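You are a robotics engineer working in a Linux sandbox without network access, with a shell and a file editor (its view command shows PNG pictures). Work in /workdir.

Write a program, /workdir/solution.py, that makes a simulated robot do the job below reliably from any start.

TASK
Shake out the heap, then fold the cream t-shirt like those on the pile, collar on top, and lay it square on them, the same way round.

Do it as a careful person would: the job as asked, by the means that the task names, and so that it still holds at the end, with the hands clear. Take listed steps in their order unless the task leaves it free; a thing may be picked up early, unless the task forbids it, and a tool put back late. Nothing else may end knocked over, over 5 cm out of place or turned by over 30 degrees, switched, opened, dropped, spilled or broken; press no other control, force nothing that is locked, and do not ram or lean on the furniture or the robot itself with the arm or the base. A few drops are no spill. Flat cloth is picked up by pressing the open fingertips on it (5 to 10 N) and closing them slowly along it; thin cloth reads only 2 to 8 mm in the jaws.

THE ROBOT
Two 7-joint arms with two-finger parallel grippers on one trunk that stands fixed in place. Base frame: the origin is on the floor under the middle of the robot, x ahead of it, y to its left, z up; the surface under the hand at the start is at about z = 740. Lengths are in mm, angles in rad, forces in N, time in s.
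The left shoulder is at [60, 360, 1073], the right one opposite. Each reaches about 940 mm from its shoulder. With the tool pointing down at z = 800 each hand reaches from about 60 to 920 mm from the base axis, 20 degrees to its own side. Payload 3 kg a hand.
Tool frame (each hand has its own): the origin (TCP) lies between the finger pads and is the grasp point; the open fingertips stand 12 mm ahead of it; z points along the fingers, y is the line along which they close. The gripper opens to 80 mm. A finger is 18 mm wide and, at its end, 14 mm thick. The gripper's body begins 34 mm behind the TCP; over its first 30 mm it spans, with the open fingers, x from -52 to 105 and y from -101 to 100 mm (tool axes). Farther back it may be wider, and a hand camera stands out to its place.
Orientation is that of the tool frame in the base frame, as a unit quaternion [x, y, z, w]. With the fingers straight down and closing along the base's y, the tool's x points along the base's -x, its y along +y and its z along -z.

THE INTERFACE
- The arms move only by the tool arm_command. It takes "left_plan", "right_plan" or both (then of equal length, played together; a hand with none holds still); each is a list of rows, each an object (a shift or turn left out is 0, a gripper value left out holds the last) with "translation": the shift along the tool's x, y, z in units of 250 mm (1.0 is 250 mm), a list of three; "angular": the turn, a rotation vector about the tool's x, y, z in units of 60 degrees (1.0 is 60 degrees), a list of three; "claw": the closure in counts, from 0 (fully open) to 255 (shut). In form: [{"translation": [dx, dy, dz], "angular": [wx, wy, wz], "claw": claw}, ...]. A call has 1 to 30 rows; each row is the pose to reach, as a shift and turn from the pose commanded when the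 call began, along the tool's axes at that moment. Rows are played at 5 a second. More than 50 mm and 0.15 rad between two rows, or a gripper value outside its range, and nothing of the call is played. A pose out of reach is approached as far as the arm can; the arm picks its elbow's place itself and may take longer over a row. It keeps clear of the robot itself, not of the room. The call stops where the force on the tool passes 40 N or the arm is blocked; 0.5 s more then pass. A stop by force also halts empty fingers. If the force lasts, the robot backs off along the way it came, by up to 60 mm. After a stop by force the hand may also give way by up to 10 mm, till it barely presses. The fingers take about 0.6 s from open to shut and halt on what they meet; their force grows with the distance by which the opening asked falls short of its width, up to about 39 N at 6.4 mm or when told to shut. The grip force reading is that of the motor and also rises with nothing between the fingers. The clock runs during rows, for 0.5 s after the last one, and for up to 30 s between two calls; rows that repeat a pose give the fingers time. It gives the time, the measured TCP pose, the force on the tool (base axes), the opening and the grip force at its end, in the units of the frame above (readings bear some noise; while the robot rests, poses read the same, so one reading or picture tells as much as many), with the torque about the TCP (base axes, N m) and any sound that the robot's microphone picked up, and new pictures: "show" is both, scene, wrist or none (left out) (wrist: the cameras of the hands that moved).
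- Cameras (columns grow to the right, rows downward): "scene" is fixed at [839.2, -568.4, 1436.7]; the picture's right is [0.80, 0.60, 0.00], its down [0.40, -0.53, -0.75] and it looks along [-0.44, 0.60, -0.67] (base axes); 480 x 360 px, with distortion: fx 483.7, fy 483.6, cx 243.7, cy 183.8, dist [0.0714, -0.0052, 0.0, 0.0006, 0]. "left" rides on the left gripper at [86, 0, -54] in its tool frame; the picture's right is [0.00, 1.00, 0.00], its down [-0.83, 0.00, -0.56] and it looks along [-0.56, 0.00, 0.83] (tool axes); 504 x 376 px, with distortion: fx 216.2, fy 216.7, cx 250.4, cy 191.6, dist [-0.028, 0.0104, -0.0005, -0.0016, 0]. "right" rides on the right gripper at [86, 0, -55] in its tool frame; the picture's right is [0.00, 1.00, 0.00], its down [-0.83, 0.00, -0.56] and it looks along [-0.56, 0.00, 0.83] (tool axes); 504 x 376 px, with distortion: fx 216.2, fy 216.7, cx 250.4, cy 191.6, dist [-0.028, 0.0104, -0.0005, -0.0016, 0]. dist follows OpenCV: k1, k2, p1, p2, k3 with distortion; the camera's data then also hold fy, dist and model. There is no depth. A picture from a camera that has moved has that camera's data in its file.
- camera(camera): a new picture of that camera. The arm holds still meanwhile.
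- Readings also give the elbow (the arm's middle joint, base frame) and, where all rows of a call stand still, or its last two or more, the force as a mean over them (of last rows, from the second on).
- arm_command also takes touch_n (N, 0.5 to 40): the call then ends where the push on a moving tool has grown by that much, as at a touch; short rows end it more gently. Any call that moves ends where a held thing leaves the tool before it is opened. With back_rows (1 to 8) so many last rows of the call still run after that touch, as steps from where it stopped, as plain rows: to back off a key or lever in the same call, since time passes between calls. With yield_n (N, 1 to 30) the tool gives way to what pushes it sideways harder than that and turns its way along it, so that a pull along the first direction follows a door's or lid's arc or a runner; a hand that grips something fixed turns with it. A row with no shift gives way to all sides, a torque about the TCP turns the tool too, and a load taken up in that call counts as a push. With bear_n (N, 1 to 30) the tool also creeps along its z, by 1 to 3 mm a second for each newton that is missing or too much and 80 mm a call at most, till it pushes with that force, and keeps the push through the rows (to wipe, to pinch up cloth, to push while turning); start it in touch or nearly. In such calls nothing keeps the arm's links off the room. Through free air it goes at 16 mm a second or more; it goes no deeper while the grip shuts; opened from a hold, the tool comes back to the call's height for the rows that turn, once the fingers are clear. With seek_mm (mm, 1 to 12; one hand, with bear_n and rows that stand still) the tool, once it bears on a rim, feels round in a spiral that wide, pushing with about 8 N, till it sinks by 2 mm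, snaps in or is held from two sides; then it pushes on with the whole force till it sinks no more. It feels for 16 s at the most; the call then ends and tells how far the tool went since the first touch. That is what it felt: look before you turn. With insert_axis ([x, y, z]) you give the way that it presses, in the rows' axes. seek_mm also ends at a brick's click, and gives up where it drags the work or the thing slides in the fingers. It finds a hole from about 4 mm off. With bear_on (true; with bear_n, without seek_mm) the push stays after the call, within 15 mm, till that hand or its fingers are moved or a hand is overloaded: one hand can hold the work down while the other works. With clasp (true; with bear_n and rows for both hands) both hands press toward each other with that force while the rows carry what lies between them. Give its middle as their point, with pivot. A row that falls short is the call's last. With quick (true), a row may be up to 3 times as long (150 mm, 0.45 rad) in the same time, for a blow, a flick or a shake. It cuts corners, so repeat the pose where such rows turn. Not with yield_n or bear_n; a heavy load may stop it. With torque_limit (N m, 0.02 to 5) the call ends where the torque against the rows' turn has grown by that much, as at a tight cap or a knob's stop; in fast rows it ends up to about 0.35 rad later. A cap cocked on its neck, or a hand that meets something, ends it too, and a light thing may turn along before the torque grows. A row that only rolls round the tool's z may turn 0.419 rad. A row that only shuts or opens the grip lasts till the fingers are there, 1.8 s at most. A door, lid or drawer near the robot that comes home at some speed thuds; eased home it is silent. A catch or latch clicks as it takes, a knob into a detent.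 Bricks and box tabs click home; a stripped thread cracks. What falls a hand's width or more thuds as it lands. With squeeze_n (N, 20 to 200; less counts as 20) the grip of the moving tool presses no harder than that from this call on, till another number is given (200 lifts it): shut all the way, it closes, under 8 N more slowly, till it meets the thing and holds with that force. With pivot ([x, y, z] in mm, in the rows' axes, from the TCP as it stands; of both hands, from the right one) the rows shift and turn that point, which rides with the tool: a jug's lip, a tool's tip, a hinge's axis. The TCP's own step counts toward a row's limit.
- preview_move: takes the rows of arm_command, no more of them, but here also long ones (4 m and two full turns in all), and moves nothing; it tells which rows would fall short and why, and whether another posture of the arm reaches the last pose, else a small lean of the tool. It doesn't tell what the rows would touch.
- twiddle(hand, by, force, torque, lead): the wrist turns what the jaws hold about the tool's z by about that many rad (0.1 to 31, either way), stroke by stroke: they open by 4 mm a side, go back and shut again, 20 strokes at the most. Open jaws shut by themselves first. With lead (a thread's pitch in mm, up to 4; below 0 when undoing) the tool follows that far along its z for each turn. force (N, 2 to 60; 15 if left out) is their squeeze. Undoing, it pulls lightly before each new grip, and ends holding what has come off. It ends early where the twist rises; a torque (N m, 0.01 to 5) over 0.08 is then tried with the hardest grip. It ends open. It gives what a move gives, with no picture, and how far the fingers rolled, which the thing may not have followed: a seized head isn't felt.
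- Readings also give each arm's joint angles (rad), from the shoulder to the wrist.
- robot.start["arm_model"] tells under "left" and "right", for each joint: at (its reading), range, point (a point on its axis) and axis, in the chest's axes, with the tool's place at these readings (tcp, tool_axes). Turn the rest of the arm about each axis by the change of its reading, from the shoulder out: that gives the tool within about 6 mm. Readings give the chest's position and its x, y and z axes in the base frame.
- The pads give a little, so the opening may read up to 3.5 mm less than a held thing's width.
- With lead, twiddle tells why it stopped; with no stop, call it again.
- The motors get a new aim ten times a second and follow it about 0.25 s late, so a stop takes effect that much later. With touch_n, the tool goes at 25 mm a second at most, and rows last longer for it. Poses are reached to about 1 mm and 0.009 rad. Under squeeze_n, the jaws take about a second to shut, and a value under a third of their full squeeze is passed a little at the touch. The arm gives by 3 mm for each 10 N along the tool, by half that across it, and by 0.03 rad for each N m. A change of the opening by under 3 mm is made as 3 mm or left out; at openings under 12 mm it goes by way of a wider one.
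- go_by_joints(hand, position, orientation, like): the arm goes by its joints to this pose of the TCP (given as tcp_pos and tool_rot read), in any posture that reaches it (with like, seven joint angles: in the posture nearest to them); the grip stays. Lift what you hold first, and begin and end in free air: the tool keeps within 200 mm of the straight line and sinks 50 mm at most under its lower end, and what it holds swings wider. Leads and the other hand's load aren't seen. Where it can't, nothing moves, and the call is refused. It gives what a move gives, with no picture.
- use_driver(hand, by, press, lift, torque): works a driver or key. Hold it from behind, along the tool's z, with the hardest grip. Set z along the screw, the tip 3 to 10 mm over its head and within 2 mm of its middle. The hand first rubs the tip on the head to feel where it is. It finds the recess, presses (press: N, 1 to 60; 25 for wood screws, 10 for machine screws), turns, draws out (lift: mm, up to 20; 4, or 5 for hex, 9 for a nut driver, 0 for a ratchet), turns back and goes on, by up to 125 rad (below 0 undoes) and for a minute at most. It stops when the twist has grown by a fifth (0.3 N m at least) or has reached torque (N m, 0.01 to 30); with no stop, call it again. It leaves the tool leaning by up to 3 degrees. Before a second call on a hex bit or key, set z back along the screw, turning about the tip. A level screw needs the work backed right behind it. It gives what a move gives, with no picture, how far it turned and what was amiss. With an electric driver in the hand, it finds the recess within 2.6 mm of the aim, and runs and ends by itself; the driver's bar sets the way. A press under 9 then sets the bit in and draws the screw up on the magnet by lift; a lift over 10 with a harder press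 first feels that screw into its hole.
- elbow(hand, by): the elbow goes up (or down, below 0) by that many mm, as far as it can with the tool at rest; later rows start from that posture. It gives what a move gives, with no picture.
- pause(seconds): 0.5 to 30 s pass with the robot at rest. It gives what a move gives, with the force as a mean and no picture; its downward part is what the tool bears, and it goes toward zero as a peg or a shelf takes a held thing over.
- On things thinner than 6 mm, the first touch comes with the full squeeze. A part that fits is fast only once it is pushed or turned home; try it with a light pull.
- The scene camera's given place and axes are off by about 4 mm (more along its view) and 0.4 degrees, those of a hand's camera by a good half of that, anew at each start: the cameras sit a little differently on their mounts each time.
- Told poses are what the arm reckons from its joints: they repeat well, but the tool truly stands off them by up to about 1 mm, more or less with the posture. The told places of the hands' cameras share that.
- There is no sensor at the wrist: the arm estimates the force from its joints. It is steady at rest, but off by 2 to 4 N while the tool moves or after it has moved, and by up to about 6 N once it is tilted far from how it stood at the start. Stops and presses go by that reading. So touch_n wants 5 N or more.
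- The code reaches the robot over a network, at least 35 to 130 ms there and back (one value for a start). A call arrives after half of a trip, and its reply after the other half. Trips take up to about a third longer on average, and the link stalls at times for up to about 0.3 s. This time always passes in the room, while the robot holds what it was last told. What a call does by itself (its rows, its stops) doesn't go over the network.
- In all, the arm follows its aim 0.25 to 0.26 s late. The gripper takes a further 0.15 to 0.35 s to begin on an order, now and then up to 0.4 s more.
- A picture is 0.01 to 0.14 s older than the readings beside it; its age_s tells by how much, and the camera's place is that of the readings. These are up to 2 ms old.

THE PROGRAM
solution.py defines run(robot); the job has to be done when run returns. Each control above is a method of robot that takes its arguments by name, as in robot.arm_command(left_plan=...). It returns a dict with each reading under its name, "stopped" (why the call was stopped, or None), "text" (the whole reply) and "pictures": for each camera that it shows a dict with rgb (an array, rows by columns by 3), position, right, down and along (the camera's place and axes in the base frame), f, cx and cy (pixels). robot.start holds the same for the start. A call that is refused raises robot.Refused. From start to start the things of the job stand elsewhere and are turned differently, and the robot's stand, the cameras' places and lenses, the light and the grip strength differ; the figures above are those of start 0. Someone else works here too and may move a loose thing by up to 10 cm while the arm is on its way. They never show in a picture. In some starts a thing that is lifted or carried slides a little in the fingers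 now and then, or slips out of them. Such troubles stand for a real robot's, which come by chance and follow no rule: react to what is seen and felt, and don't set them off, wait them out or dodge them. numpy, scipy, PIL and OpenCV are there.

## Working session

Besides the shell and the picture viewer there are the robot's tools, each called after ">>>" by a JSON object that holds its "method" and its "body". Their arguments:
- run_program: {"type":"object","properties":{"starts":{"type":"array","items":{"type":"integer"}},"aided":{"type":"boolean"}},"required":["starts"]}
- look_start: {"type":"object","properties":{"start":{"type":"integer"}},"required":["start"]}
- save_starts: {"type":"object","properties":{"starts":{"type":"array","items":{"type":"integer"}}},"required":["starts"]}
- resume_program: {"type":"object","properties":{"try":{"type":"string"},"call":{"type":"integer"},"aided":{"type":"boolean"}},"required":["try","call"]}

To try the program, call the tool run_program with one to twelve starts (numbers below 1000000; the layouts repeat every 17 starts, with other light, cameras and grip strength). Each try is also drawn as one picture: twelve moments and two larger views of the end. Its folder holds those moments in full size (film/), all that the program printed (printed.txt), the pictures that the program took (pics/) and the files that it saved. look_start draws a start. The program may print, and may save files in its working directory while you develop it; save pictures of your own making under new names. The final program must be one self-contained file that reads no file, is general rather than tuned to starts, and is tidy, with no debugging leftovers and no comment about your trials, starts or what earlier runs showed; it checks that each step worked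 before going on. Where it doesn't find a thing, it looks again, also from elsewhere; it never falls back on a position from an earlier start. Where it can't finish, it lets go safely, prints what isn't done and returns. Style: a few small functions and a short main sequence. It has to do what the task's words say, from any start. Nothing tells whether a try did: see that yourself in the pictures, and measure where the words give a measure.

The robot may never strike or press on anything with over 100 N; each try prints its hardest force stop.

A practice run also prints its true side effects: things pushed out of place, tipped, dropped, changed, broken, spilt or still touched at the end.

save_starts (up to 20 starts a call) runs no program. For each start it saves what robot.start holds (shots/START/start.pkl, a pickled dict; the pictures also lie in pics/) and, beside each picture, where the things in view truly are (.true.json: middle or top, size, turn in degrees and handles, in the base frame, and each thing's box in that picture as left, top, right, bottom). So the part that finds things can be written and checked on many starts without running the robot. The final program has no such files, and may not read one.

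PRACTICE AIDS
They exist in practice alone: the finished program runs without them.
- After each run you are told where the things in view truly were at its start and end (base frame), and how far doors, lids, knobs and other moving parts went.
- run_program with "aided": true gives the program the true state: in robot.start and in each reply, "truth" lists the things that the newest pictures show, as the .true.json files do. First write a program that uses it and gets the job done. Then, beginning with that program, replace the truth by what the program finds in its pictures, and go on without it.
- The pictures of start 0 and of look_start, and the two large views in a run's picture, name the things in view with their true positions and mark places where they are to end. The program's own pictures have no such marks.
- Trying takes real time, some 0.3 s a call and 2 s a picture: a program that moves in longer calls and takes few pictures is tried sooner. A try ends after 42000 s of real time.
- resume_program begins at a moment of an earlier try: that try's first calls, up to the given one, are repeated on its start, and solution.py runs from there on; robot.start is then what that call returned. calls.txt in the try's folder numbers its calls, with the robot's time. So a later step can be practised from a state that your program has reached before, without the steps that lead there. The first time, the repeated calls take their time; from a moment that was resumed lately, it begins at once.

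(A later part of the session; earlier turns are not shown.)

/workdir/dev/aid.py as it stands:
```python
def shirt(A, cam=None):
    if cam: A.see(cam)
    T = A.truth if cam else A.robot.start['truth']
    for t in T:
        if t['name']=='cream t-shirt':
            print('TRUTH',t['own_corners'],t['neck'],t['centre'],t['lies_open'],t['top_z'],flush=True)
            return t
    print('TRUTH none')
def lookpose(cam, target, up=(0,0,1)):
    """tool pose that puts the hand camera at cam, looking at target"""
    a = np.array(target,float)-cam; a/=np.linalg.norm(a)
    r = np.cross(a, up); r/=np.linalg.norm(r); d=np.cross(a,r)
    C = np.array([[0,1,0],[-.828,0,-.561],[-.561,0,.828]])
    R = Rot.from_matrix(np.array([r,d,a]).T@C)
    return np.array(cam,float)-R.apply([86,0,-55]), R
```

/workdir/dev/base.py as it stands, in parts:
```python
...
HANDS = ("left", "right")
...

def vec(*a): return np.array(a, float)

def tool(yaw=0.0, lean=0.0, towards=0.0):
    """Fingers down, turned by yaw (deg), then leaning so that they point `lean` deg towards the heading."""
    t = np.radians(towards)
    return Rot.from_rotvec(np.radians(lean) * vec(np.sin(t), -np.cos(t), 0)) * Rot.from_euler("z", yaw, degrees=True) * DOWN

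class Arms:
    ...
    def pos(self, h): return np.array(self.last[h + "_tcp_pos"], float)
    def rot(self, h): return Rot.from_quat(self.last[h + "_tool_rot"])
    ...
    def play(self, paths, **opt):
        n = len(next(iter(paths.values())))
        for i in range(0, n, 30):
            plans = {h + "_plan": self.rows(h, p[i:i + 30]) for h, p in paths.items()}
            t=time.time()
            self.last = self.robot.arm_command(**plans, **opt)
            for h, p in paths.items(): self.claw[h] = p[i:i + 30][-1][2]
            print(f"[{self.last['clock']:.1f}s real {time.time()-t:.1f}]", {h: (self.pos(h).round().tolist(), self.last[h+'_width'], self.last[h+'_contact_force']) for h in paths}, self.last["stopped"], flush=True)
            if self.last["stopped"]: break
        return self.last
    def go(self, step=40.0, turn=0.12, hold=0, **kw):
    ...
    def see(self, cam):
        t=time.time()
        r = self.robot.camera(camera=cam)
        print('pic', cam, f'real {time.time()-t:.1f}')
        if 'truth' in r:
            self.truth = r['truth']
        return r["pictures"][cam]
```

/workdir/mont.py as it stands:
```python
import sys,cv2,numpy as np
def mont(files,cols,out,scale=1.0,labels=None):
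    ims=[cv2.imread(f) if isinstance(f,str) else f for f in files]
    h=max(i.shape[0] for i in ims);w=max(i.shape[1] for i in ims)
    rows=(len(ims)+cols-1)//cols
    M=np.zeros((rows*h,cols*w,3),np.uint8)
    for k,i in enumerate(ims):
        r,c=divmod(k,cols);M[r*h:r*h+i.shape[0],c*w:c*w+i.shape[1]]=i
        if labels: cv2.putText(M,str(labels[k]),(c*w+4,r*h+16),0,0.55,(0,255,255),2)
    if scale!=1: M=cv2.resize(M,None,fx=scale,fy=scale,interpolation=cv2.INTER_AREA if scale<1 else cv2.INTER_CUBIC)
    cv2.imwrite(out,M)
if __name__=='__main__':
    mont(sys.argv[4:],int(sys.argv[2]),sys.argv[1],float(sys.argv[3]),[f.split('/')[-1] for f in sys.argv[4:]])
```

>>> {"method": "run_program", "body": {"starts": [6,9,11,14], "aided": true}}

```text
start 6: the program ran to its end; ended at 16 s after 11 calls; force stops 0; side effects: smock is still touched; picture: runs/004_start6/film.png
truly, at the start (base frame, mm): cream t-shirt middle [572.0, 191.0, 773.0], its own corners (two of the hem, then the upper outer ends) [[547.0, 146.0, 775.0], [537.0, 169.0, 741.0], [578.0, 231.0, 741.0], [600.0, 74.0, 751.0]], the middle of its top edge [635.0, 186.0, 742.0], 17% lying open; small green olive panel middle [474.0, 657.0, 800.0], turned -90.0 degrees; small blue lily panel middle [544.0, 685.0, 800.0], turned -90.0 degrees; brass finial nut middle [384.0, 660.0, 754.0], turned 90.0 degrees; small red jug panel middle [614.0, 713.0, 800.0], turned -90.0 degrees; folded cream t-shirt middle [548.0, -174.0, 771.0], turned -98.0 degrees; brass finial nut middle [384.0, 725.0, 754.0], turned 90.0 degrees; folded cream t-shirt middle [557.0, -179.0, 750.0], turned -100.0 degrees
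truly, at the end (base frame, mm): cream t-shirt middle [501.0, -48.0, 1351.0], its own corners (two of the hem, then the upper outer ends) [[492.0, -84.0, 1267.0], [534.0, 13.0, 1102.0], [536.0, -77.0, 1146.0], [468.0, -57.0, 1588.0]], the middle of its top edge [470.0, -91.0, 1392.0], 10% lying open
TRUTH [[547.0, 146.0, 775.0], [537.0, 169.0, 741.0], [578.0, 231.0, 741.0], [600.0, 74.0, 751.0]] [635.0, 186.0, 742.0] [572.0, 191.0, 773.0] 0.17 832.0
[3.3s real 9.5] {'left': ([470.0, 481.0, 1150.0], 80.0, [-2.3, -2.0, -2.8]), 'right': ([604.0, 86.0, 900.0], 61.0, [-0.5, 2.0, 1.0])} None
pic right real 1.7
[4.8s real 34.7] {'right': ([603.0, 84.0, 752.0], 61.0, [0.5, -0.4, 2.5])} None
[7.4s real 160.6] {'right': ([603.0, 84.0, 752.0], 3.9, [0.9, -0.1, 1.6])} None
[12.2s real 188.7] {'right': ([482.0, -61.0, 1600.0], 3.8, [2.2, 1.6, -1.8])} None
clock: 12.2
left_tcp_pos: [470.1, 480.2, 1149.9]
left_tool_rot: [0.612, 0.613, -0.353, 0.354]
left_contact_force: [-2.4, -2.1, -2.0]
left_moment: [0.08, -0.27, 0.13]
left_width: 80.0
left_finger_force: 0.1
left_joint angles: [-0.021, -0.106, -0.618, 2.105, 0.752, 1.801, -2.276]
left_elbow: [92.0, 408.0, 1394.1]
right_tcp_pos: [482.2, -60.8, 1600.4]
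right_tool_rot: [-0.002, 0.82, 0.286, 0.496]
right_contact_force: [2.2, 1.6, -1.8]
right_moment: [-0.08, -0.22, -0.01]
right_width: 3.8
right_finger_force: 26.3
right_joint angles: [0.049, -0.454, 0.394, 1.665, 0.267, 0.679, 0.431]
right_elbow: [-11.9, -331.9, 1390.1]
right joints allow a turn about the tool's z of: [1.92, -4.538]
chest position: [0.3, 0.2, 1073.0]
chest axes: [[1.0, 0.0, -0.0002], [0.0, 1.0, 0.0], [0.0002, 0.0, 1.0]]
pic left real 4.4
TRUTH [[485.0, -87.0, 1268.0], [529.0, 12.0, 1106.0], [525.0, -93.0, 1148.0], [470.0, -58.0, 1588.0]] [464.0, -92.0, 1394.0] [499.0, -50.0, 1352.0] 0.11 1629.0
pic scene real 3.1
pic right real 3.5
[16.2s real 185.0] {'right': ([480.0, -60.0, 1600.0], 3.8, [2.6, 0.0, -1.4])} None
pic left real 8.0
TRUTH [[493.0, -82.0, 1267.0], [534.0, 12.0, 1102.0], [537.0, -76.0, 1146.0], [468.0, -57.0, 1588.0]] [470.0, -91.0, 1392.0] [501.0, -48.0, 1351.0] 0.1 1629.0
pic scene real 5.1

start 9: the program ran to its end; ended at 16 s after 10 calls; force stops 0; side effects: smock is still touched; picture: runs/004_start9/film.png
truly, at the start (base frame, mm): cream t-shirt middle [507.0, 130.0, 773.0], its own corners (two of the hem, then the upper outer ends) [[482.0, 85.0, 775.0], [472.0, 108.0, 741.0], [514.0, 170.0, 741.0], [533.0, 13.0, 751.0]], the middle of its top edge [570.0, 124.0, 742.0], 18% lying open; small green olive panel middle [424.0, 607.0, 800.0], turned -90.0 degrees; small blue lily panel middle [494.0, 635.0, 800.0], turned -90.0 degrees; small red jug panel middle [564.0, 663.0, 800.0], turned -90.0 degrees; folded cream t-shirt middle [498.0, -287.0, 771.0], turned -71.0 degrees; folded cream t-shirt middle [506.0, -275.0, 750.0], turned -73.0 degrees
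truly, at the end (base frame, mm): cream t-shirt middle [510.0, -45.0, 1407.0], its own corners (two of the hem, then the upper outer ends) [[502.0, -57.0, 1569.0], [467.0, -80.0, 1414.0], [509.0, -74.0, 1199.0], [525.0, -125.0, 1289.0]], the middle of its top edge [548.0, -1.0, 1241.0], 9% lying open
TRUTH [[482.0, 85.0, 775.0], [472.0, 108.0, 741.0], [514.0, 170.0, 741.0], [533.0, 13.0, 751.0]] [570.0, 124.0, 742.0] [507.0, 130.0, 773.0] 0.18 831.0
[3.3s real 7.4] {'left': ([470.0, 480.0, 1150.0], 80.0, [-2.4, 0.8, -0.9]), 'right': ([482.0, 100.0, 901.0], 80.0, [1.3, -0.7, 0.3])} None
[4.3s real 25.5] {'right': ([482.0, 100.0, 812.0], 80.0, [1.7, 0.8, 1.0])} None
[7.2s real 176.8] {'right': ([482.0, 100.0, 812.0], 7.6, [1.7, 0.9, 0.1])} None
[11.8s real 177.8] {'right': ([481.0, -57.0, 1600.0], 6.9, [0.2, -0.3, 1.1])} None
clock: 11.8
left_tcp_pos: [470.2, 479.6, 1150.4]
left_tool_rot: [0.613, 0.613, -0.353, 0.353]
left_contact_force: [-0.7, 1.7, 1.1]
left_moment: [0.13, 0.24, 0.19]
left_width: 80.0
left_finger_force: 0.1
left_joint angles: [0.136, -0.124, -0.763, 2.108, 0.737, 1.785, -2.26]
left_elbow: [88.1, 413.9, 1394.0]
right_tcp_pos: [480.7, -56.8, 1600.4]
right_tool_rot: [-0.001, 0.822, 0.285, 0.494]
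right_contact_force: [0.2, -0.3, 1.1]
right_moment: [-0.42, 0.23, 0.06]
right_width: 6.9
right_finger_force: 11.2
right_joint angles: [0.129, -0.436, 0.353, 1.658, 0.188, 0.679, 0.487]
right_elbow: [-6.9, -340.0, 1392.0]
right joints allow a turn about the tool's z of: [1.92, -4.538]
chest position: [0.0, -0.1, 1073.2]
chest axes: [[1.0, 0.0, -0.0002], [0.0, 1.0, 0.0], [0.0002, 0.0, 1.0]]
pic left real 3.5
TRUTH [[503.0, -53.0, 1569.0], [472.0, -84.0, 1419.0], [509.0, -74.0, 1201.0], [537.0, -123.0, 1294.0]] [554.0, -4.0, 1243.0] [512.0, -44.0, 1408.0] 0.08 1625.0
pic scene real 3.6
pic right real 3.2
[15.7s real 175.1] {'right': ([479.0, -60.0, 1599.0], 6.9, [1.6, -0.7, 0.5])} None
pic left real 3.4
TRUTH [[502.0, -56.0, 1568.0], [468.0, -79.0, 1414.0], [511.0, -70.0, 1198.0], [522.0, -123.0, 1288.0]] [552.0, -1.0, 1242.0] [510.0, -44.0, 1407.0] 0.09 1624.0
pic scene real 3.3

start 11: the program ran to its end; ended at 19 s after 11 calls; force stops 0; side effects: smock is still touched; picture: runs/004_start11/film.png
truly, at the start (base frame, mm): cream t-shirt middle [557.0, 62.0, 773.0], its own corners (two of the hem, then the upper outer ends) [[523.0, 23.0, 775.0], [518.0, 48.0, 741.0], [572.0, 100.0, 741.0], [558.0, -58.0, 751.0]], the middle of its top edge [617.0, 43.0, 742.0], 18% lying open; small green olive panel middle [424.0, 557.0, 800.0], turned -90.0 degrees; small blue lily panel middle [494.0, 585.0, 800.0], turned -90.0 degrees; small red jug panel middle [564.0, 613.0, 800.0], turned -90.0 degrees; folded cream t-shirt middle [592.0, -210.0, 771.0], turned -74.0 degrees; folded cream t-shirt middle [602.0, -197.0, 750.0], turned -76.0 degrees
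truly, at the end (base frame, mm): cream t-shirt middle [501.0, -58.0, 1352.0], its own corners (two of the hem, then the upper outer ends) [[503.0, -106.0, 1268.0], [552.0, 16.0, 1096.0], [523.0, -129.0, 1151.0], [467.0, -55.0, 1586.0]], the middle of its top edge [452.0, -92.0, 1398.0], 11% lying open
TRUTH [[523.0, 23.0, 775.0], [518.0, 48.0, 741.0], [572.0, 100.0, 741.0], [558.0, -58.0, 751.0]] [617.0, 43.0, 742.0] [557.0, 62.0, 773.0] 0.18 832.0
[3.8s real 9.3] {'left': ([470.0, 479.0, 1150.0], 80.0, [1.9, -0.9, 2.5]), 'right': ([564.0, -48.0, 900.0], 60.0, [-0.2, 0.8, 0.8])} None
pic right real 1.2
[5.4s real 43.4] {'right': ([565.0, -48.0, 752.0], 60.0, [-0.2, -1.2, 5.8])} None
[11.0s real 273.1] {'right': ([565.0, -48.0, 752.0], 4.1, [0.5, -0.6, 4.4])} None
[15.5s real 317.6] {'right': ([480.0, -60.0, 1600.0], 4.1, [0.4, 0.8, 0.0])} None
clock: 15.5
left_tcp_pos: [470.2, 479.1, 1150.2]
left_tool_rot: [0.613, 0.613, -0.351, 0.354]
left_contact_force: [2.5, -0.2, 2.3]
left_moment: [0.25, 0.19, -0.18]
left_width: 80.0
left_finger_force: 0.0
left_joint angles: [0.339, -0.164, -0.948, 2.115, 0.71, 1.754, -2.236]
left_elbow: [79.0, 423.9, 1392.9]
right_tcp_pos: [480.0, -60.4, 1599.9]
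right_tool_rot: [0.0, 0.82, 0.286, 0.496]
right_contact_force: [0.4, 0.8, 0.0]
right_moment: [-0.15, -0.09, 0.18]
right_width: 4.1
right_finger_force: 8.4
right_joint angles: [0.199, -0.438, 0.302, 1.674, 0.145, 0.667, 0.51]
right_elbow: [-6.0, -348.1, 1393.0]
right joints allow a turn about the tool's z of: [1.92, -4.538]
chest position: [0.1, -0.2, 1073.0]
chest axes: [[1.0, -0.0001, -0.0002], [0.0001, 1.0, 0.0002], [0.0002, -0.0002, 1.0]]
pic left real 9.4
TRUTH [[468.0, -86.0, 1265.0], [511.0, 27.0, 1106.0], [526.0, -94.0, 1152.0], [467.0, -55.0, 1586.0]] [450.0, -91.0, 1401.0] [495.0, -48.0, 1354.0] 0.11 1628.0
pic scene real 9.8
pic right real 7.7
[19.1s real 112.4] {'right': ([480.0, -58.0, 1598.0], 4.1, [-0.4, 1.1, 0.8])} None
pic left real 3.3
TRUTH [[501.0, -71.0, 1262.0], [537.0, 58.0, 1104.0], [505.0, -73.0, 1143.0], [467.0, -56.0, 1586.0]] [456.0, -81.0, 1394.0] [497.0, -31.0, 1353.0] 0.12 1628.0
pic scene real 2.3

start 14: the program ran to its end; ended at 14 s after 11 calls; force stops 0; side effects: smock is still touched; picture: runs/004_start14/film.png
truly, at the start (base frame, mm): cream t-shirt middle [547.0, 103.0, 773.0], its own corners (two of the hem, then the upper outer ends) [[536.0, 53.0, 775.0], [520.0, 71.0, 741.0], [541.0, 143.0, 741.0], [607.0, -1.0, 751.0]], the middle of its top edge [608.0, 117.0, 742.0], 17% lying open; small green olive panel middle [424.0, 557.0, 800.0], turned -90.0 degrees; small blue lily panel middle [494.0, 585.0, 800.0], turned -90.0 degrees; folded cream t-shirt middle [544.0, -327.0, 771.0], turned -78.0 degrees; small red jug panel middle [564.0, 613.0, 800.0], turned -90.0 degrees; folded cream t-shirt middle [555.0, -315.0, 750.0], turned -81.0 degrees
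truly, at the end (base frame, mm): cream t-shirt middle [504.0, -49.0, 1356.0], its own corners (two of the hem, then the upper outer ends) [[411.0, -75.0, 1276.0], [570.0, -3.0, 1108.0], [524.0, -85.0, 1155.0], [469.0, -59.0, 1587.0]], the middle of its top edge [485.0, -110.0, 1402.0], 11% lying open
TRUTH [[536.0, 53.0, 775.0], [520.0, 71.0, 741.0], [541.0, 143.0, 741.0], [607.0, -1.0, 751.0]] [608.0, 117.0, 742.0] [547.0, 103.0, 773.0] 0.17 832.0
[3.3s real 8.7] {'left': ([470.0, 480.0, 1150.0], 79.9, [-1.3, 2.1, 3.6]), 'right': ([608.0, 11.0, 900.0], 61.2, [0.4, 0.0, -0.4])} None
pic right real 1.5
[4.7s real 36.6] {'right': ([607.0, 12.0, 753.0], 61.2, [-0.2, 0.0, 2.9])} None
[7.2s real 154.9] {'right': ([606.0, 11.0, 753.0], 3.6, [-2.9, -0.5, 3.1])} None
[12.3s real 212.4] {'right': ([484.0, -59.0, 1599.0], 3.6, [1.8, 1.8, -0.7])} None
clock: 12.3
left_tcp_pos: [470.1, 479.5, 1150.3]
left_tool_rot: [0.612, 0.613, -0.353, 0.354]
left_contact_force: [-0.9, 1.1, 3.2]
left_moment: [0.07, 0.03, 0.16]
left_width: 79.9
left_finger_force: 0.1
left_joint angles: [0.415, -0.18, -1.019, 2.115, 0.7, 1.745, -2.222]
left_elbow: [76.0, 430.0, 1391.8]
right_tcp_pos: [484.2, -59.1, 1599.0]
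right_tool_rot: [0.001, 0.82, 0.287, 0.495]
right_contact_force: [1.8, 1.8, -0.7]
right_moment: [0.09, 0.12, 0.0]
right_width: 3.6
right_finger_force: 44.0
right_joint angles: [0.005, -0.457, 0.426, 1.663, 0.298, 0.677, 0.422]
right_elbow: [-11.8, -326.0, 1390.1]
right joints allow a turn about the tool's z of: [1.92, -4.538]
chest position: [0.1, 0.1, 1073.2]
chest axes: [[1.0, 0.0, 0.0], [0.0, 1.0, 0.0], [0.0, 0.0, 1.0]]
pic left real 4.1
TRUTH [[411.0, -75.0, 1276.0], [564.0, -11.0, 1108.0], [517.0, -89.0, 1156.0], [469.0, -59.0, 1587.0]] [482.0, -111.0, 1403.0] [501.0, -51.0, 1356.0] 0.11 1628.0
pic scene real 4.9
pic right real 4.5
[13.8s real 65.6] {'right': ([484.0, -59.0, 1599.0], 3.6, [2.4, 1.1, 0.7])} None
pic left real 3.5
TRUTH [[411.0, -76.0, 1276.0], [569.0, -3.0, 1108.0], [524.0, -86.0, 1155.0], [469.0, -59.0, 1587.0]] [485.0, -110.0, 1402.0] [503.0, -49.0, 1356.0] 0.11 1628.0
pic scene real 4.3
```

```bash
cd /workdir/runs; for d in $(ls -d 00[4-9]*); do echo $d; grep -E "^\[[0-9]|TRUTH" $d/printed.txt; done
```

```text
004_start11
TRUTH [[523.0, 23.0, 775.0], [518.0, 48.0, 741.0], [572.0, 100.0, 741.0], [558.0, -58.0, 751.0]] [617.0, 43.0, 742.0] [557.0, 62.0, 773.0] 0.18 832.0
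[3.8s real 9.3] {'left': ([470.0, 479.0, 1150.0], 80.0, [1.9, -0.9, 2.5]), 'right': ([564.0, -48.0, 900.0], 60.0, [-0.2, 0.8, 0.8])} None
[5.4s real 43.4] {'right': ([565.0, -48.0, 752.0], 60.0, [-0.2, -1.2, 5.8])} None
[11.0s real 273.1] {'right': ([565.0, -48.0, 752.0], 4.1, [0.5, -0.6, 4.4])} None
[15.5s real 317.6] {'right': ([480.0, -60.0, 1600.0], 4.1, [0.4, 0.8, 0.0])} None
TRUTH [[468.0, -86.0, 1265.0], [511.0, 27.0, 1106.0], [526.0, -94.0, 1152.0], [467.0, -55.0, 1586.0]] [450.0, -91.0, 1401.0] [495.0, -48.0, 1354.0] 0.11 1628.0
[19.1s real 112.4] {'right': ([480.0, -58.0, 1598.0], 4.1, [-0.4, 1.1, 0.8])} None
TRUTH [[501.0, -71.0, 1262.0], [537.0, 58.0, 1104.0], [505.0, -73.0, 1143.0], [467.0, -56.0, 1586.0]] [456.0, -81.0, 1394.0] [497.0, -31.0, 1353.0] 0.12 1628.0
004_start14
TRUTH [[536.0, 53.0, 775.0], [520.0, 71.0, 741.0], [541.0, 143.0, 741.0], [607.0, -1.0, 751.0]] [608.0, 117.0, 742.0] [547.0, 103.0, 773.0] 0.17 832.0
[3.3s real 8.7] {'left': ([470.0, 480.0, 1150.0], 79.9, [-1.3, 2.1, 3.6]), 'right': ([608.0, 11.0, 900.0], 61.2, [0.4, 0.0, -0.4])} None
[4.7s real 36.6] {'right': ([607.0, 12.0, 753.0], 61.2, [-0.2, 0.0, 2.9])} None
[7.2s real 154.9] {'right': ([606.0, 11.0, 753.0], 3.6, [-2.9, -0.5, 3.1])} None
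[12.3s real 212.4] {'right': ([484.0, -59.0, 1599.0], 3.6, [1.8, 1.8, -0.7])} None
TRUTH [[411.0, -75.0, 1276.0], [564.0, -11.0, 1108.0], [517.0, -89.0, 1156.0], [469.0, -59.0, 1587.0]] [482.0, -111.0, 1403.0] [501.0, -51.0, 1356.0] 0.11 1628.0
[13.8s real 65.6] {'right': ([484.0, -59.0, 1599.0], 3.6, [2.4, 1.1, 0.7])} None
TRUTH [[411.0, -76.0, 1276.0], [569.0, -3.0, 1108.0], [524.0, -86.0, 1155.0], [469.0, -59.0, 1587.0]] [485.0, -110.0, 1402.0] [503.0, -49.0, 1356.0] 0.11 1628.0
004_start6
TRUTH [[547.0, 146.0, 775.0], [537.0, 169.0, 741.0], [578.0, 231.0, 741.0], [600.0, 74.0, 751.0]] [635.0, 186.0, 742.0] [572.0, 191.0, 773.0] 0.17 832.0
[3.3s real 9.5] {'left': ([470.0, 481.0, 1150.0], 80.0, [-2.3, -2.0, -2.8]), 'right': ([604.0, 86.0, 900.0], 61.0, [-0.5, 2.0, 1.0])} None
[4.8s real 34.7] {'right': ([603.0, 84.0, 752.0], 61.0, [0.5, -0.4, 2.5])} None
[7.4s real 160.6] {'right': ([603.0, 84.0, 752.0], 3.9, [0.9, -0.1, 1.6])} None
[12.2s real 188.7] {'right': ([482.0, -61.0, 1600.0], 3.8, [2.2, 1.6, -1.8])} None
TRUTH [[485.0, -87.0, 1268.0], [529.0, 12.0, 1106.0], [525.0, -93.0, 1148.0], [470.0, -58.0, 1588.0]] [464.0, -92.0, 1394.0] [499.0, -50.0, 1352.0] 0.11 1629.0
[16.2s real 185.0] {'right': ([480.0, -60.0, 1600.0], 3.8, [2.6, 0.0, -1.4])} None
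TRUTH [[493.0, -82.0, 1267.0], [534.0, 12.0, 1102.0], [537.0, -76.0, 1146.0], [468.0, -57.0, 1588.0]] [470.0, -91.0, 1392.0] [501.0, -48.0, 1351.0] 0.1 1629.0
004_start9
TRUTH [[482.0, 85.0, 775.0], [472.0, 108.0, 741.0], [514.0, 170.0, 741.0], [533.0, 13.0, 751.0]] [570.0, 124.0, 742.0] [507.0, 130.0, 773.0] 0.18 831.0
[3.3s real 7.4] {'left': ([470.0, 480.0, 1150.0], 80.0, [-2.4, 0.8, -0.9]), 'right': ([482.0, 100.0, 901.0], 80.0, [1.3, -0.7, 0.3])} None
[4.3s real 25.5] {'right': ([482.0, 100.0, 812.0], 80.0, [1.7, 0.8, 1.0])} None
[7.2s real 176.8] {'right': ([482.0, 100.0, 812.0], 7.6, [1.7, 0.9, 0.1])} None
[11.8s real 177.8] {'right': ([481.0, -57.0, 1600.0], 6.9, [0.2, -0.3, 1.1])} None
TRUTH [[503.0, -53.0, 1569.0], [472.0, -84.0, 1419.0], [509.0, -74.0, 1201.0], [537.0, -123.0, 1294.0]] [554.0, -4.0, 1243.0] [512.0, -44.0, 1408.0] 0.08 1625.0
[15.7s real 175.1] {'right': ([479.0, -60.0, 1599.0], 6.9, [1.6, -0.7, 0.5])} None
TRUTH [[502.0, -56.0, 1568.0], [468.0, -79.0, 1414.0], [511.0, -70.0, 1198.0], [522.0, -123.0, 1288.0]] [552.0, -1.0, 1242.0] [510.0, -44.0, 1407.0] 0.09 1624.0
```

```bash
cd /workdir; ls runs/004_start6/pics runs/004_start9/pics | grep png | tr '\n' ' '; python3 -c "
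import sys,glob; sys.path.insert(0,'dev')
from vis import *
from mont import mont
ims=[]
for k in (1,2):
  for s in (6,9,11,14):
    f=sorted(glob.glob(f'runs/004_start{s}/pics/*left.png'))[k]
    im=cv2.imread(f)[::-1,::-1][0:330,130:370]
    ims.append(cv2.resize(np.clip(im*1.5,0,255).astype(np.uint8),None,fx=1.8,fy=1.8,interpolation=cv2.INTER_CUBIC))
mont(ims,4,'/tmp/a.png')
"
```

```text
000_left.png 000_right.png 000_scene.png 002_right.png 007_left.png 008_scene.png 009_right.png 011_left.png 012_scene.png 000_left.png 000_right.png 000_scene.png 006_left.png 007_scene.png 008_right.png 010_left.png 011_scene.png 
```

View /tmp/a.png

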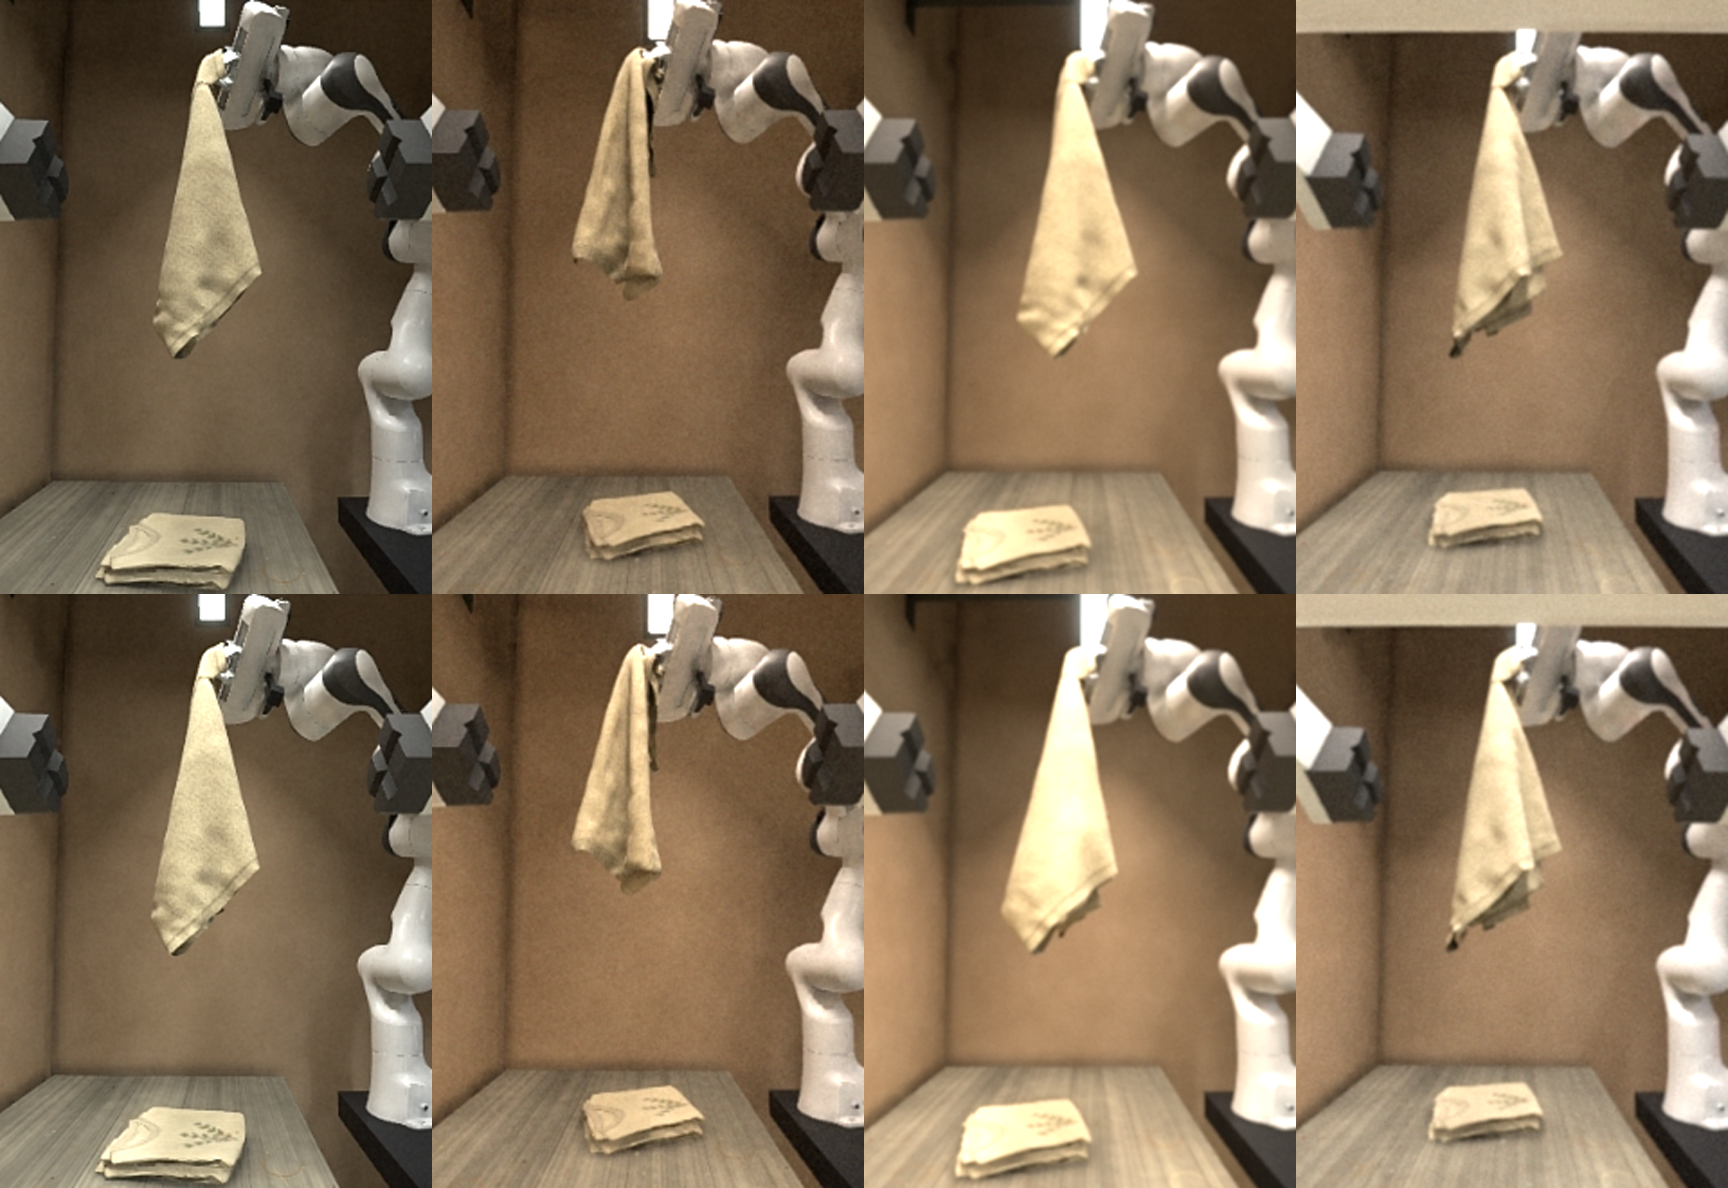

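```bash
cd /workdir; python3 - <<'E'
import re
s=open('dev/base.py').read()
s=s.replace('''def vec(*a)''','''_LOG = open("log.txt", "w")
def log(*a): print(*a, file=_LOG, flush=True)

def vec(*a)''')
s=s.replace('''print(f"[{self.last['clock']''','''log(f"[{self.last['clock']''').replace(''', self.last["stopped"], flush=True)''',''', self.last["stopped"], [l for l in self.last["text"].split("\\n") if "reach" in l or "short" in l or ":" not in l])''')
s=s.replace("self.last[h+'_width'], ","self.last[h+'_width'], self.last[h+'_finger_force'], ")
s=s.replace("        print('pic', cam, f'real {time.time()-t:.1f}')\n","        log('pic', cam)\n")
open('dev/base.py','w').write(s)
s=open('dev/aid.py').read()
s=s.replace("print('TRUTH',t['own_corners'],t['neck'],t['centre'],t['lies_open'],t['top_z'],flush=True)","log('TRUTH',t['own_corners'],t['neck'],t['centre'],t['lies_open'],t['top_z'])").replace("print('TRUTH none')","log('TRUTH none')")
s+='''
LAY={627:0,406:1,343:2,408:3,347:4,617:5,465:6,485:8,523:9,395:10,497:11,533:12,530:13,515:14,484:15,606:16}
def layout(robot):
    p=robot.start['left_tcp_pos']
    if int(p[0])==408 and p[1]>200: return 7
    return LAY[int(p[0])]
GREEN={0:(524,257),1:(424,357),2:(474,657),3:(474,207),4:(424,657),5:(474,307),6:(474,657),7:(424,707),8:(524,157),9:(424,607),10:(424,707),11:(424,557),12:(424,357),13:(424,557),14:(424,557),15:(424,657),16:(424,357)}
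def heading(d): return np.degrees(np.arctan2(d[1],d[0]))
def wrap(a,mid,span=360): return (a-mid+span/2)%span+mid-span/2
def pinch(A,h,p,yaw,claw=64,z=756):
    A.go(**{h:[([p[0],p[1],830],tool(yaw),claw),([p[0],p[1],z],None)]},step=48,turn=.145)
    P=A.pos(h);R=A.rot(h)
    A.play({h:[(P,R,claw)]*3+[(P,R,int(c)) for c in np.linspace(claw,255,6)[1:]]},bear_n=6)
def top(A,h,x,y,z=1130):
    A.go(**{h:([x+60,y,z],tool(0,22,180),0)},step=48,turn=.145)
    return shirt(A,h)
'''
open('dev/aid.py','w').write(s)
E
cat > dev/e3.py <<'E'
def run(robot):
    A = Arms(robot)
    n=layout(robot)
    v = {6:'32',9:'32',11:'12',13:'10',14:'30',15:'10',2:'32',4:'12'}[n]
    x0=GREEN[n][0]-189; yc=GREEN[n][1]-35-310
    F=dict(step=48,turn=.145)
    t = shirt(A)
    c3, nk = np.array(t['own_corners'][3]), np.array(t['neck'])
    d = (nk-c3)[:2]; d/=np.linalg.norm(d); yaw=heading(d)+8
    g=c3+np.r_[d*10,0]
    xl=x0+220
    A.go(right=([g[0],g[1],830],tool(yaw),64), left=([330,yc+380,1200],tool(0,22,180)),**F)
    A.go(right=([g[0],g[1],752],None),**F)
    A.go(right=(None,None,255))
    A.go(right=[([g[0],g[1],1000],None),([xl,yc+40,1320],tool(90,30,70))],**F)
    A.go(right=[([xl,yc+130,1250],None),([xl,yc+20,1080],None),([xl,yc-150,870],tool(90,15,90)),([xl,yc-250,790],tool(90,10,90))],**F)
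    t=top(A,'left',xl,yc+60); A.see('scene')
    c1=np.array(t['own_corners'][1]); d=(A.pos('right')-c1)[:2]; d/=np.linalg.norm(d)
    pinch(A,'left',c1[:2]+d*15,wrap(heading(d),-90))
    xh=x0+330
    A.go(left=([xh,yc+220,1080],tool(-90,20,-90)),right=([xh,yc-220,1080],tool(90,20,90)),**F)
    A.go(left=([xh,yc+260,1080],None),right=([xh,yc-260,1080],None),step=10,touch_n=6)
    shirt(A,'scene')
    w=(A.pos('left')-A.pos('right'))[1]/2-4
    sg=1 if n in (2,4,15) else -1
    xa,xb=(x0+380,x0+110) if sg<0 else (x0+130,x0+400)
    A.go(left=[([xa,yc+w,1040],None),([xb,yc+w,775],tool(-90,10,-90))],right=[([xa,yc-w,1040],None),([xb,yc-w,775],tool(90,10,90))],**F)
    free='left' if v[0]=='3' else 'right'; keep='right' if free=='left' else 'left'
    A.go(**{free:(None,None,64)})
    A.go(**{free:(A.pos(free)+vec(0,0,120),None)},**F)
    t=top(A,free,x0+250,yc+(40 if free=='left' else -40)); A.see('scene')
    c=np.array(t['own_corners'][int(v[1])]); d=(np.array(t['centre'])-c)[:2]; d/=np.linalg.norm(d)
    pinch(A,free,c[:2]+d*15,wrap(heading(d),-90 if free=='left' else 90),z=758)
    w={'32':205,'12':135,'10':125,'30':135}[v]
    A.go(**{h:(A.pos(h)+vec(0,0,150),None) for h in HANDS},**F)
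    A.go(left=([xh,yc+w,1240],tool(-90,20,-90)),right=([xh,yc-w,1240],tool(90,20,90)),**F)
    A.go(left=([xh,yc+w+50,1240],None),right=([xh,yc-w-50,1240],None),step=10,touch_n=6)
    shirt(A,'scene');A.see('left');A.see('right')
    w=(A.pos('left')-A.pos('right'))[1]/2-4
    xa,xb=x0+440,x0+60
    A.go(left=[([xa,yc+w,1150],None),([xb+40,yc+w,800],tool(-90,10,-90)),([xb,yc+w,762],None)],right=[([xa,yc-w,1150],None),([xb+40,yc-w,800],tool(90,10,90)),([xb,yc-w,762],None)],**F)
    shirt(A,'scene')
    A.go(left=(None,None,100),right=(None,None,100))
    A.go(**{h:(A.pos(h)+vec(0,0,120),None) for h in HANDS},**F)
    A.go(left=([x0+300,yc+130,1150],tool(0,22,180),0),right=([x0+300,yc-160,1150],tool(0,22,180),0),**F)
    shirt(A,'left');A.see('right');A.see('scene')
E
cat dev/base.py dev/aid.py dev/e3.py > solution.py; python3 -m py_compile solution.py
```

```text
(no output)
```

>>> {"method": "run_program", "body": {"starts": [6,9,11,13,14,15,2,4], "aided": true}}

```text
start 6: the program ran to its end; ended at 68 s after 35 calls; force stops 1, the hardest at 40 N; side effects: none; picture: runs/005_start6/film.png
truly, at the start (base frame, mm): cream t-shirt middle [572.0, 191.0, 773.0], its own corners (two of the hem, then the upper outer ends) [[547.0, 146.0, 775.0], [537.0, 169.0, 741.0], [578.0, 231.0, 741.0], [600.0, 74.0, 751.0]], the middle of its top edge [635.0, 186.0, 742.0], 17% lying open; small green olive panel middle [474.0, 657.0, 800.0], turned -90.0 degrees; small blue lily panel middle [544.0, 685.0, 800.0], turned -90.0 degrees; brass finial nut middle [384.0, 660.0, 754.0], turned 90.0 degrees; small red jug panel middle [614.0, 713.0, 800.0], turned -90.0 degrees; folded cream t-shirt middle [548.0, -174.0, 771.0], turned -98.0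 degrees; brass finial nut middle [384.0, 725.0, 754.0], turned 90.0 degrees; folded cream t-shirt middle [557.0, -179.0, 750.0], turned -100.0 degrees
truly, at the end (base frame, mm): cream t-shirt middle [413.0, 370.0, 749.0], its own corners (two of the hem, then the upper outer ends) [[615.0, 196.0, 742.0], [612.0, 533.0, 742.0], [350.0, 580.0, 746.0], [345.0, 131.0, 742.0]], the middle of its top edge [415.0, 342.0, 749.0], 60% lying open; small green olive panel middle [474.0, 657.0, 800.0], turned -90.0 degrees; small blue lily panel middle [544.0, 685.0, 800.0], turned -90.0 degrees; small red jug panel middle [614.0, 713.0, 800.0], turned -90.0 degrees

start 9: the program ran to its end; ended at 65 s after 36 calls; force stops 0; side effects: none; picture: runs/005_start9/film.png
truly, at the start (base frame, mm): cream t-shirt middle [507.0, 130.0, 773.0], its own corners (two of the hem, then the upper outer ends) [[482.0, 85.0, 775.0], [472.0, 108.0, 741.0], [514.0, 170.0, 741.0], [533.0, 13.0, 751.0]], the middle of its top edge [570.0, 124.0, 742.0], 18% lying open; small green olive panel middle [424.0, 607.0, 800.0], turned -90.0 degrees; small blue lily panel middle [494.0, 635.0, 800.0], turned -90.0 degrees; small red jug panel middle [564.0, 663.0, 800.0], turned -90.0 degrees; folded cream t-shirt middle [498.0, -287.0, 771.0], turned -71.0 degrees; folded cream t-shirt middle [506.0, -275.0, 750.0], turned -73.0 degrees
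truly, at the end (base frame, mm): cream t-shirt middle [548.0, 53.0, 770.0], its own corners (two of the hem, then the upper outer ends) [[487.0, 121.0, 756.0], [614.0, 246.0, 742.0], [518.0, 69.0, 741.0], [574.0, 68.0, 815.0]], the middle of its top edge [594.0, -21.0, 746.0], 22% lying open

start 11: the program ran to its end; ended at 69 s after 35 calls; force stops 0; side effects: none; picture: runs/005_start11/film.png
truly, at the start (base frame, mm): cream t-shirt middle [557.0, 62.0, 773.0], its own corners (two of the hem, then the upper outer ends) [[523.0, 23.0, 775.0], [518.0, 48.0, 741.0], [572.0, 100.0, 741.0], [558.0, -58.0, 751.0]], the middle of its top edge [617.0, 43.0, 742.0], 18% lying open; small green olive panel middle [424.0, 557.0, 800.0], turned -90.0 degrees; small blue lily panel middle [494.0, 585.0, 800.0], turned -90.0 degrees; small red jug panel middle [564.0, 613.0, 800.0], turned -90.0 degrees; folded cream t-shirt middle [592.0, -210.0, 771.0], turned -74.0 degrees; folded cream t-shirt middle [602.0, -197.0, 750.0], turned -76.0 degrees
truly, at the end (base frame, mm): cream t-shirt middle [472.0, 371.0, 757.0], its own corners (two of the hem, then the upper outer ends) [[470.0, 442.0, 768.0], [333.0, 458.0, 742.0], [462.0, 441.0, 743.0], [528.0, 345.0, 741.0]], the middle of its top edge [651.0, 324.0, 762.0], 31% lying open; small green olive panel middle [424.0, 557.0, 800.0], turned -90.0 degrees; small blue lily panel middle [494.0, 585.0, 800.0], turned -90.0 degrees; small red jug panel middle [564.0, 613.0, 800.0], turned -90.0 degrees

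start 13: the program ran to its end; ended at 81 s after 36 calls; force stops 0; side effects: none; picture: runs/005_start13/film.png
truly, at the start (base frame, mm): cream t-shirt middle [559.0, 141.0, 773.0], its own corners (two of the hem, then the upper outer ends) [[535.0, 96.0, 775.0], [524.0, 118.0, 741.0], [564.0, 181.0, 741.0], [588.0, 25.0, 751.0]], the middle of its top edge [622.0, 137.0, 742.0], 18% lying open; small blue lily panel middle [494.0, 585.0, 800.0], turned -90.0 degrees; small green olive panel middle [424.0, 557.0, 800.0], turned -90.0 degrees; small red jug panel middle [564.0, 613.0, 800.0], turned -90.0 degrees; folded cream t-shirt middle [419.0, -190.0, 771.0], turned -108.0 degrees; folded cream t-shirt middle [429.0, -190.0, 750.0], turned -110.0 degrees
truly, at the end (base frame, mm): cream t-shirt middle [622.0, 369.0, 769.0], its own corners (two of the hem, then the upper outer ends) [[665.0, 410.0, 757.0], [659.0, 443.0, 743.0], [618.0, 417.0, 741.0], [579.0, 290.0, 741.0]], the middle of its top edge [703.0, 289.0, 741.0], 18% lying open; small green olive panel middle [424.0, 557.0, 800.0], turned -90.0 degrees; small blue lily panel middle [494.0, 585.0, 800.0], turned -90.0 degrees; small red jug panel middle [564.0, 613.0, 800.0], turned -90.0 degrees

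start 14: the program ran to its end; ended at 72 s after 35 calls; force stops 1, the hardest at 40 N; side effects: none; picture: runs/005_start14/film.png
truly, at the start (base frame, mm): cream t-shirt middle [547.0, 103.0, 773.0], its own corners (two of the hem, then the upper outer ends) [[536.0, 53.0, 775.0], [520.0, 71.0, 741.0], [541.0, 143.0, 741.0], [607.0, -1.0, 751.0]], the middle of its top edge [608.0, 117.0, 742.0], 17% lying open; small green olive panel middle [424.0, 557.0, 800.0], turned -90.0 degrees; small blue lily panel middle [494.0, 585.0, 800.0], turned -90.0 degrees; folded cream t-shirt middle [544.0, -327.0, 771.0], turned -78.0 degrees; small red jug panel middle [564.0, 613.0, 800.0], turned -90.0 degrees; folded cream t-shirt middle [555.0, -315.0, 750.0], turned -81.0 degrees
truly, at the end (base frame, mm): cream t-shirt middle [360.0, 301.0, 753.0], its own corners (two of the hem, then the upper outer ends) [[295.0, 410.0, 761.0], [493.0, 387.0, 755.0], [397.0, 456.0, 742.0], [304.0, 27.0, 750.0]], the middle of its top edge [366.0, 295.0, 753.0], 34% lying open; small green olive panel middle [424.0, 557.0, 800.0], turned -90.0 degrees; small blue lily panel middle [494.0, 585.0, 800.0], turned -90.0 degrees; small red jug panel middle [564.0, 613.0, 800.0], turned -90.0 degrees

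start 15: the program ran to its end; ended at 68 s after 35 calls; force stops 0; side effects: none; picture: runs/005_start15/film.png
truly, at the start (base frame, mm): cream t-shirt middle [565.0, 250.0, 773.0], its own corners (two of the hem, then the upper outer ends) [[545.0, 203.0, 775.0], [532.0, 225.0, 741.0], [567.0, 291.0, 741.0], [604.0, 137.0, 751.0]], the middle of its top edge [628.0, 252.0, 742.0], 18% lying open; folded cream t-shirt middle [552.0, -162.0, 771.0], turned -105.0 degrees; folded cream t-shirt middle [562.0, -162.0, 750.0], turned -108.0 degrees; small green olive panel middle [424.0, 657.0, 800.0], turned -90.0 degrees; small blue lily panel middle [494.0, 685.0, 800.0], turned -90.0 degrees; small red jug panel middle [564.0, 713.0, 800.0], turned -90.0 degrees; brass finial nut middle [334.0, 660.0, 754.0], turned 90.0 degrees
truly, at the end (base frame, mm): cream t-shirt middle [351.0, 169.0, 762.0], its own corners (two of the hem, then the upper outer ends) [[306.0, 123.0, 764.0], [553.0, 138.0, 752.0], [435.0, 103.0, 741.0], [337.0, 35.0, 744.0]], the middle of its top edge [322.0, 222.0, 768.0], 26% lying open; small green olive panel middle [424.0, 657.0, 800.0], turned -90.0 degrees; small blue lily panel middle [494.0, 685.0, 800.0], turned -90.0 degrees; small red jug panel middle [564.0, 713.0, 800.0], turned -90.0 degrees

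start 2: the program ran to its end; ended at 75 s after 35 calls; force stops 2, the hardest at 46 N; side effects: smock is still touched; picture: runs/005_start2/film.png
truly, at the start (base frame, mm): cream t-shirt middle [604.0, 213.0, 773.0], its own corners (two of the hem, then the upper outer ends) [[599.0, 162.0, 775.0], [580.0, 179.0, 741.0], [594.0, 252.0, 741.0], [675.0, 116.0, 751.0]], the middle of its top edge [664.0, 233.0, 742.0], 17% lying open; folded cream t-shirt middle [531.0, -206.0, 771.0], turned -100.0 degrees; folded cream t-shirt middle [540.0, -210.0, 750.0], turned -102.0 degrees; small green olive panel middle [474.0, 657.0, 800.0], turned -90.0 degrees; brass finial nut middle [384.0, 660.0, 754.0], turned 90.0 degrees
truly, at the end (base frame, mm): cream t-shirt middle [564.0, 502.0, 900.0], its own corners (two of the hem, then the upper outer ends) [[611.0, 564.0, 756.0], [596.0, 524.0, 742.0], [580.0, 566.0, 819.0], [487.0, 486.0, 944.0]], the middle of its top edge [542.0, 529.0, 1062.0], 12% lying open; small green olive panel middle [483.0, 659.0, 800.0], turned -90.0 degrees; small blue lily panel middle [544.0, 685.0, 800.0], turned -90.0 degrees; small red jug panel middle [614.0, 713.0, 800.0], turned -90.0 degrees

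start 4: the program crashed; ended at 51 s after 25 calls; force stops 0; side effects: none; picture: runs/005_start4/film.png
truly, at the start (base frame, mm): cream t-shirt middle [568.0, 240.0, 773.0], its own corners (two of the hem, then the upper outer ends) [[548.0, 193.0, 775.0], [536.0, 214.0, 741.0], [569.0, 281.0, 741.0], [608.0, 127.0, 751.0]], the middle of its top edge [631.0, 243.0, 742.0], 17% lying open; folded cream t-shirt middle [580.0, -185.0, 771.0], turned -93.0 degrees; folded cream t-shirt middle [589.0, -184.0, 750.0], turned -95.0 degrees; small green olive panel middle [424.0, 657.0, 800.0], turned -90.0 degrees; brass finial nut middle [334.0, 660.0, 754.0], turned 90.0 degrees; small blue lily panel middle [494.0, 685.0, 800.0], turned -90.0 degrees
truly, at the end (base frame, mm): cream t-shirt middle [516.0, 108.0, 761.0], its own corners (two of the hem, then the upper outer ends) [[498.0, -5.0, 744.0], [581.0, 280.0, 742.0], [574.0, 156.0, 742.0], [662.0, 58.0, 747.0]], the middle of its top edge [426.0, -6.0, 765.0], 25% lying open; small red jug panel middle [564.0, 713.0, 800.0], turned -90.0 degrees; small blue lily panel middle [494.0, 685.0, 800.0], turned -90.0 degrees; small green olive panel middle [424.0, 657.0, 800.0], turned -90.0 degrees; brass finial nut middle [334.0, 660.0, 754.0], turned 90.0 degrees; brass finial nut middle [334.0, 725.0, 754.0], turned 90.0 degrees; folded cream t-shirt middle [580.0, -185.0, 771.0], turned -93.0 degrees; folded cream t-shirt middle [589.0, -184.0, 750.0], turned -95.0 degrees
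Traceback (most recent call last):
  File "solution.py", line 132, in run
    A.go(left=([xh,yc+w+50,1240],None),right=([xh,yc-w-50,1240],None),step=10,touch_n=6)
    ~~~~^^^^^^^^^^^^^^^^^^^^^^^^^^^^^^^^^^^^^^^^^^^^^^^^^^^^^^^^^^^^^^^^^^^^^^^^^^^^^^^^
  File "solution.py", line 57, in go
    return self.play(paths, **kw)
           ~~~~~~~~~^^^^^^^^^^^^^
  File "solution.py", line 35, in play
    self.last = self.robot.arm_command(**plans, **opt)
                ~~~~~~~~~~~~~~~~~~~~~~^^^^^^^^^^^^^^^^
Refused: row 1 steps farther than a row can; nothing moved
```

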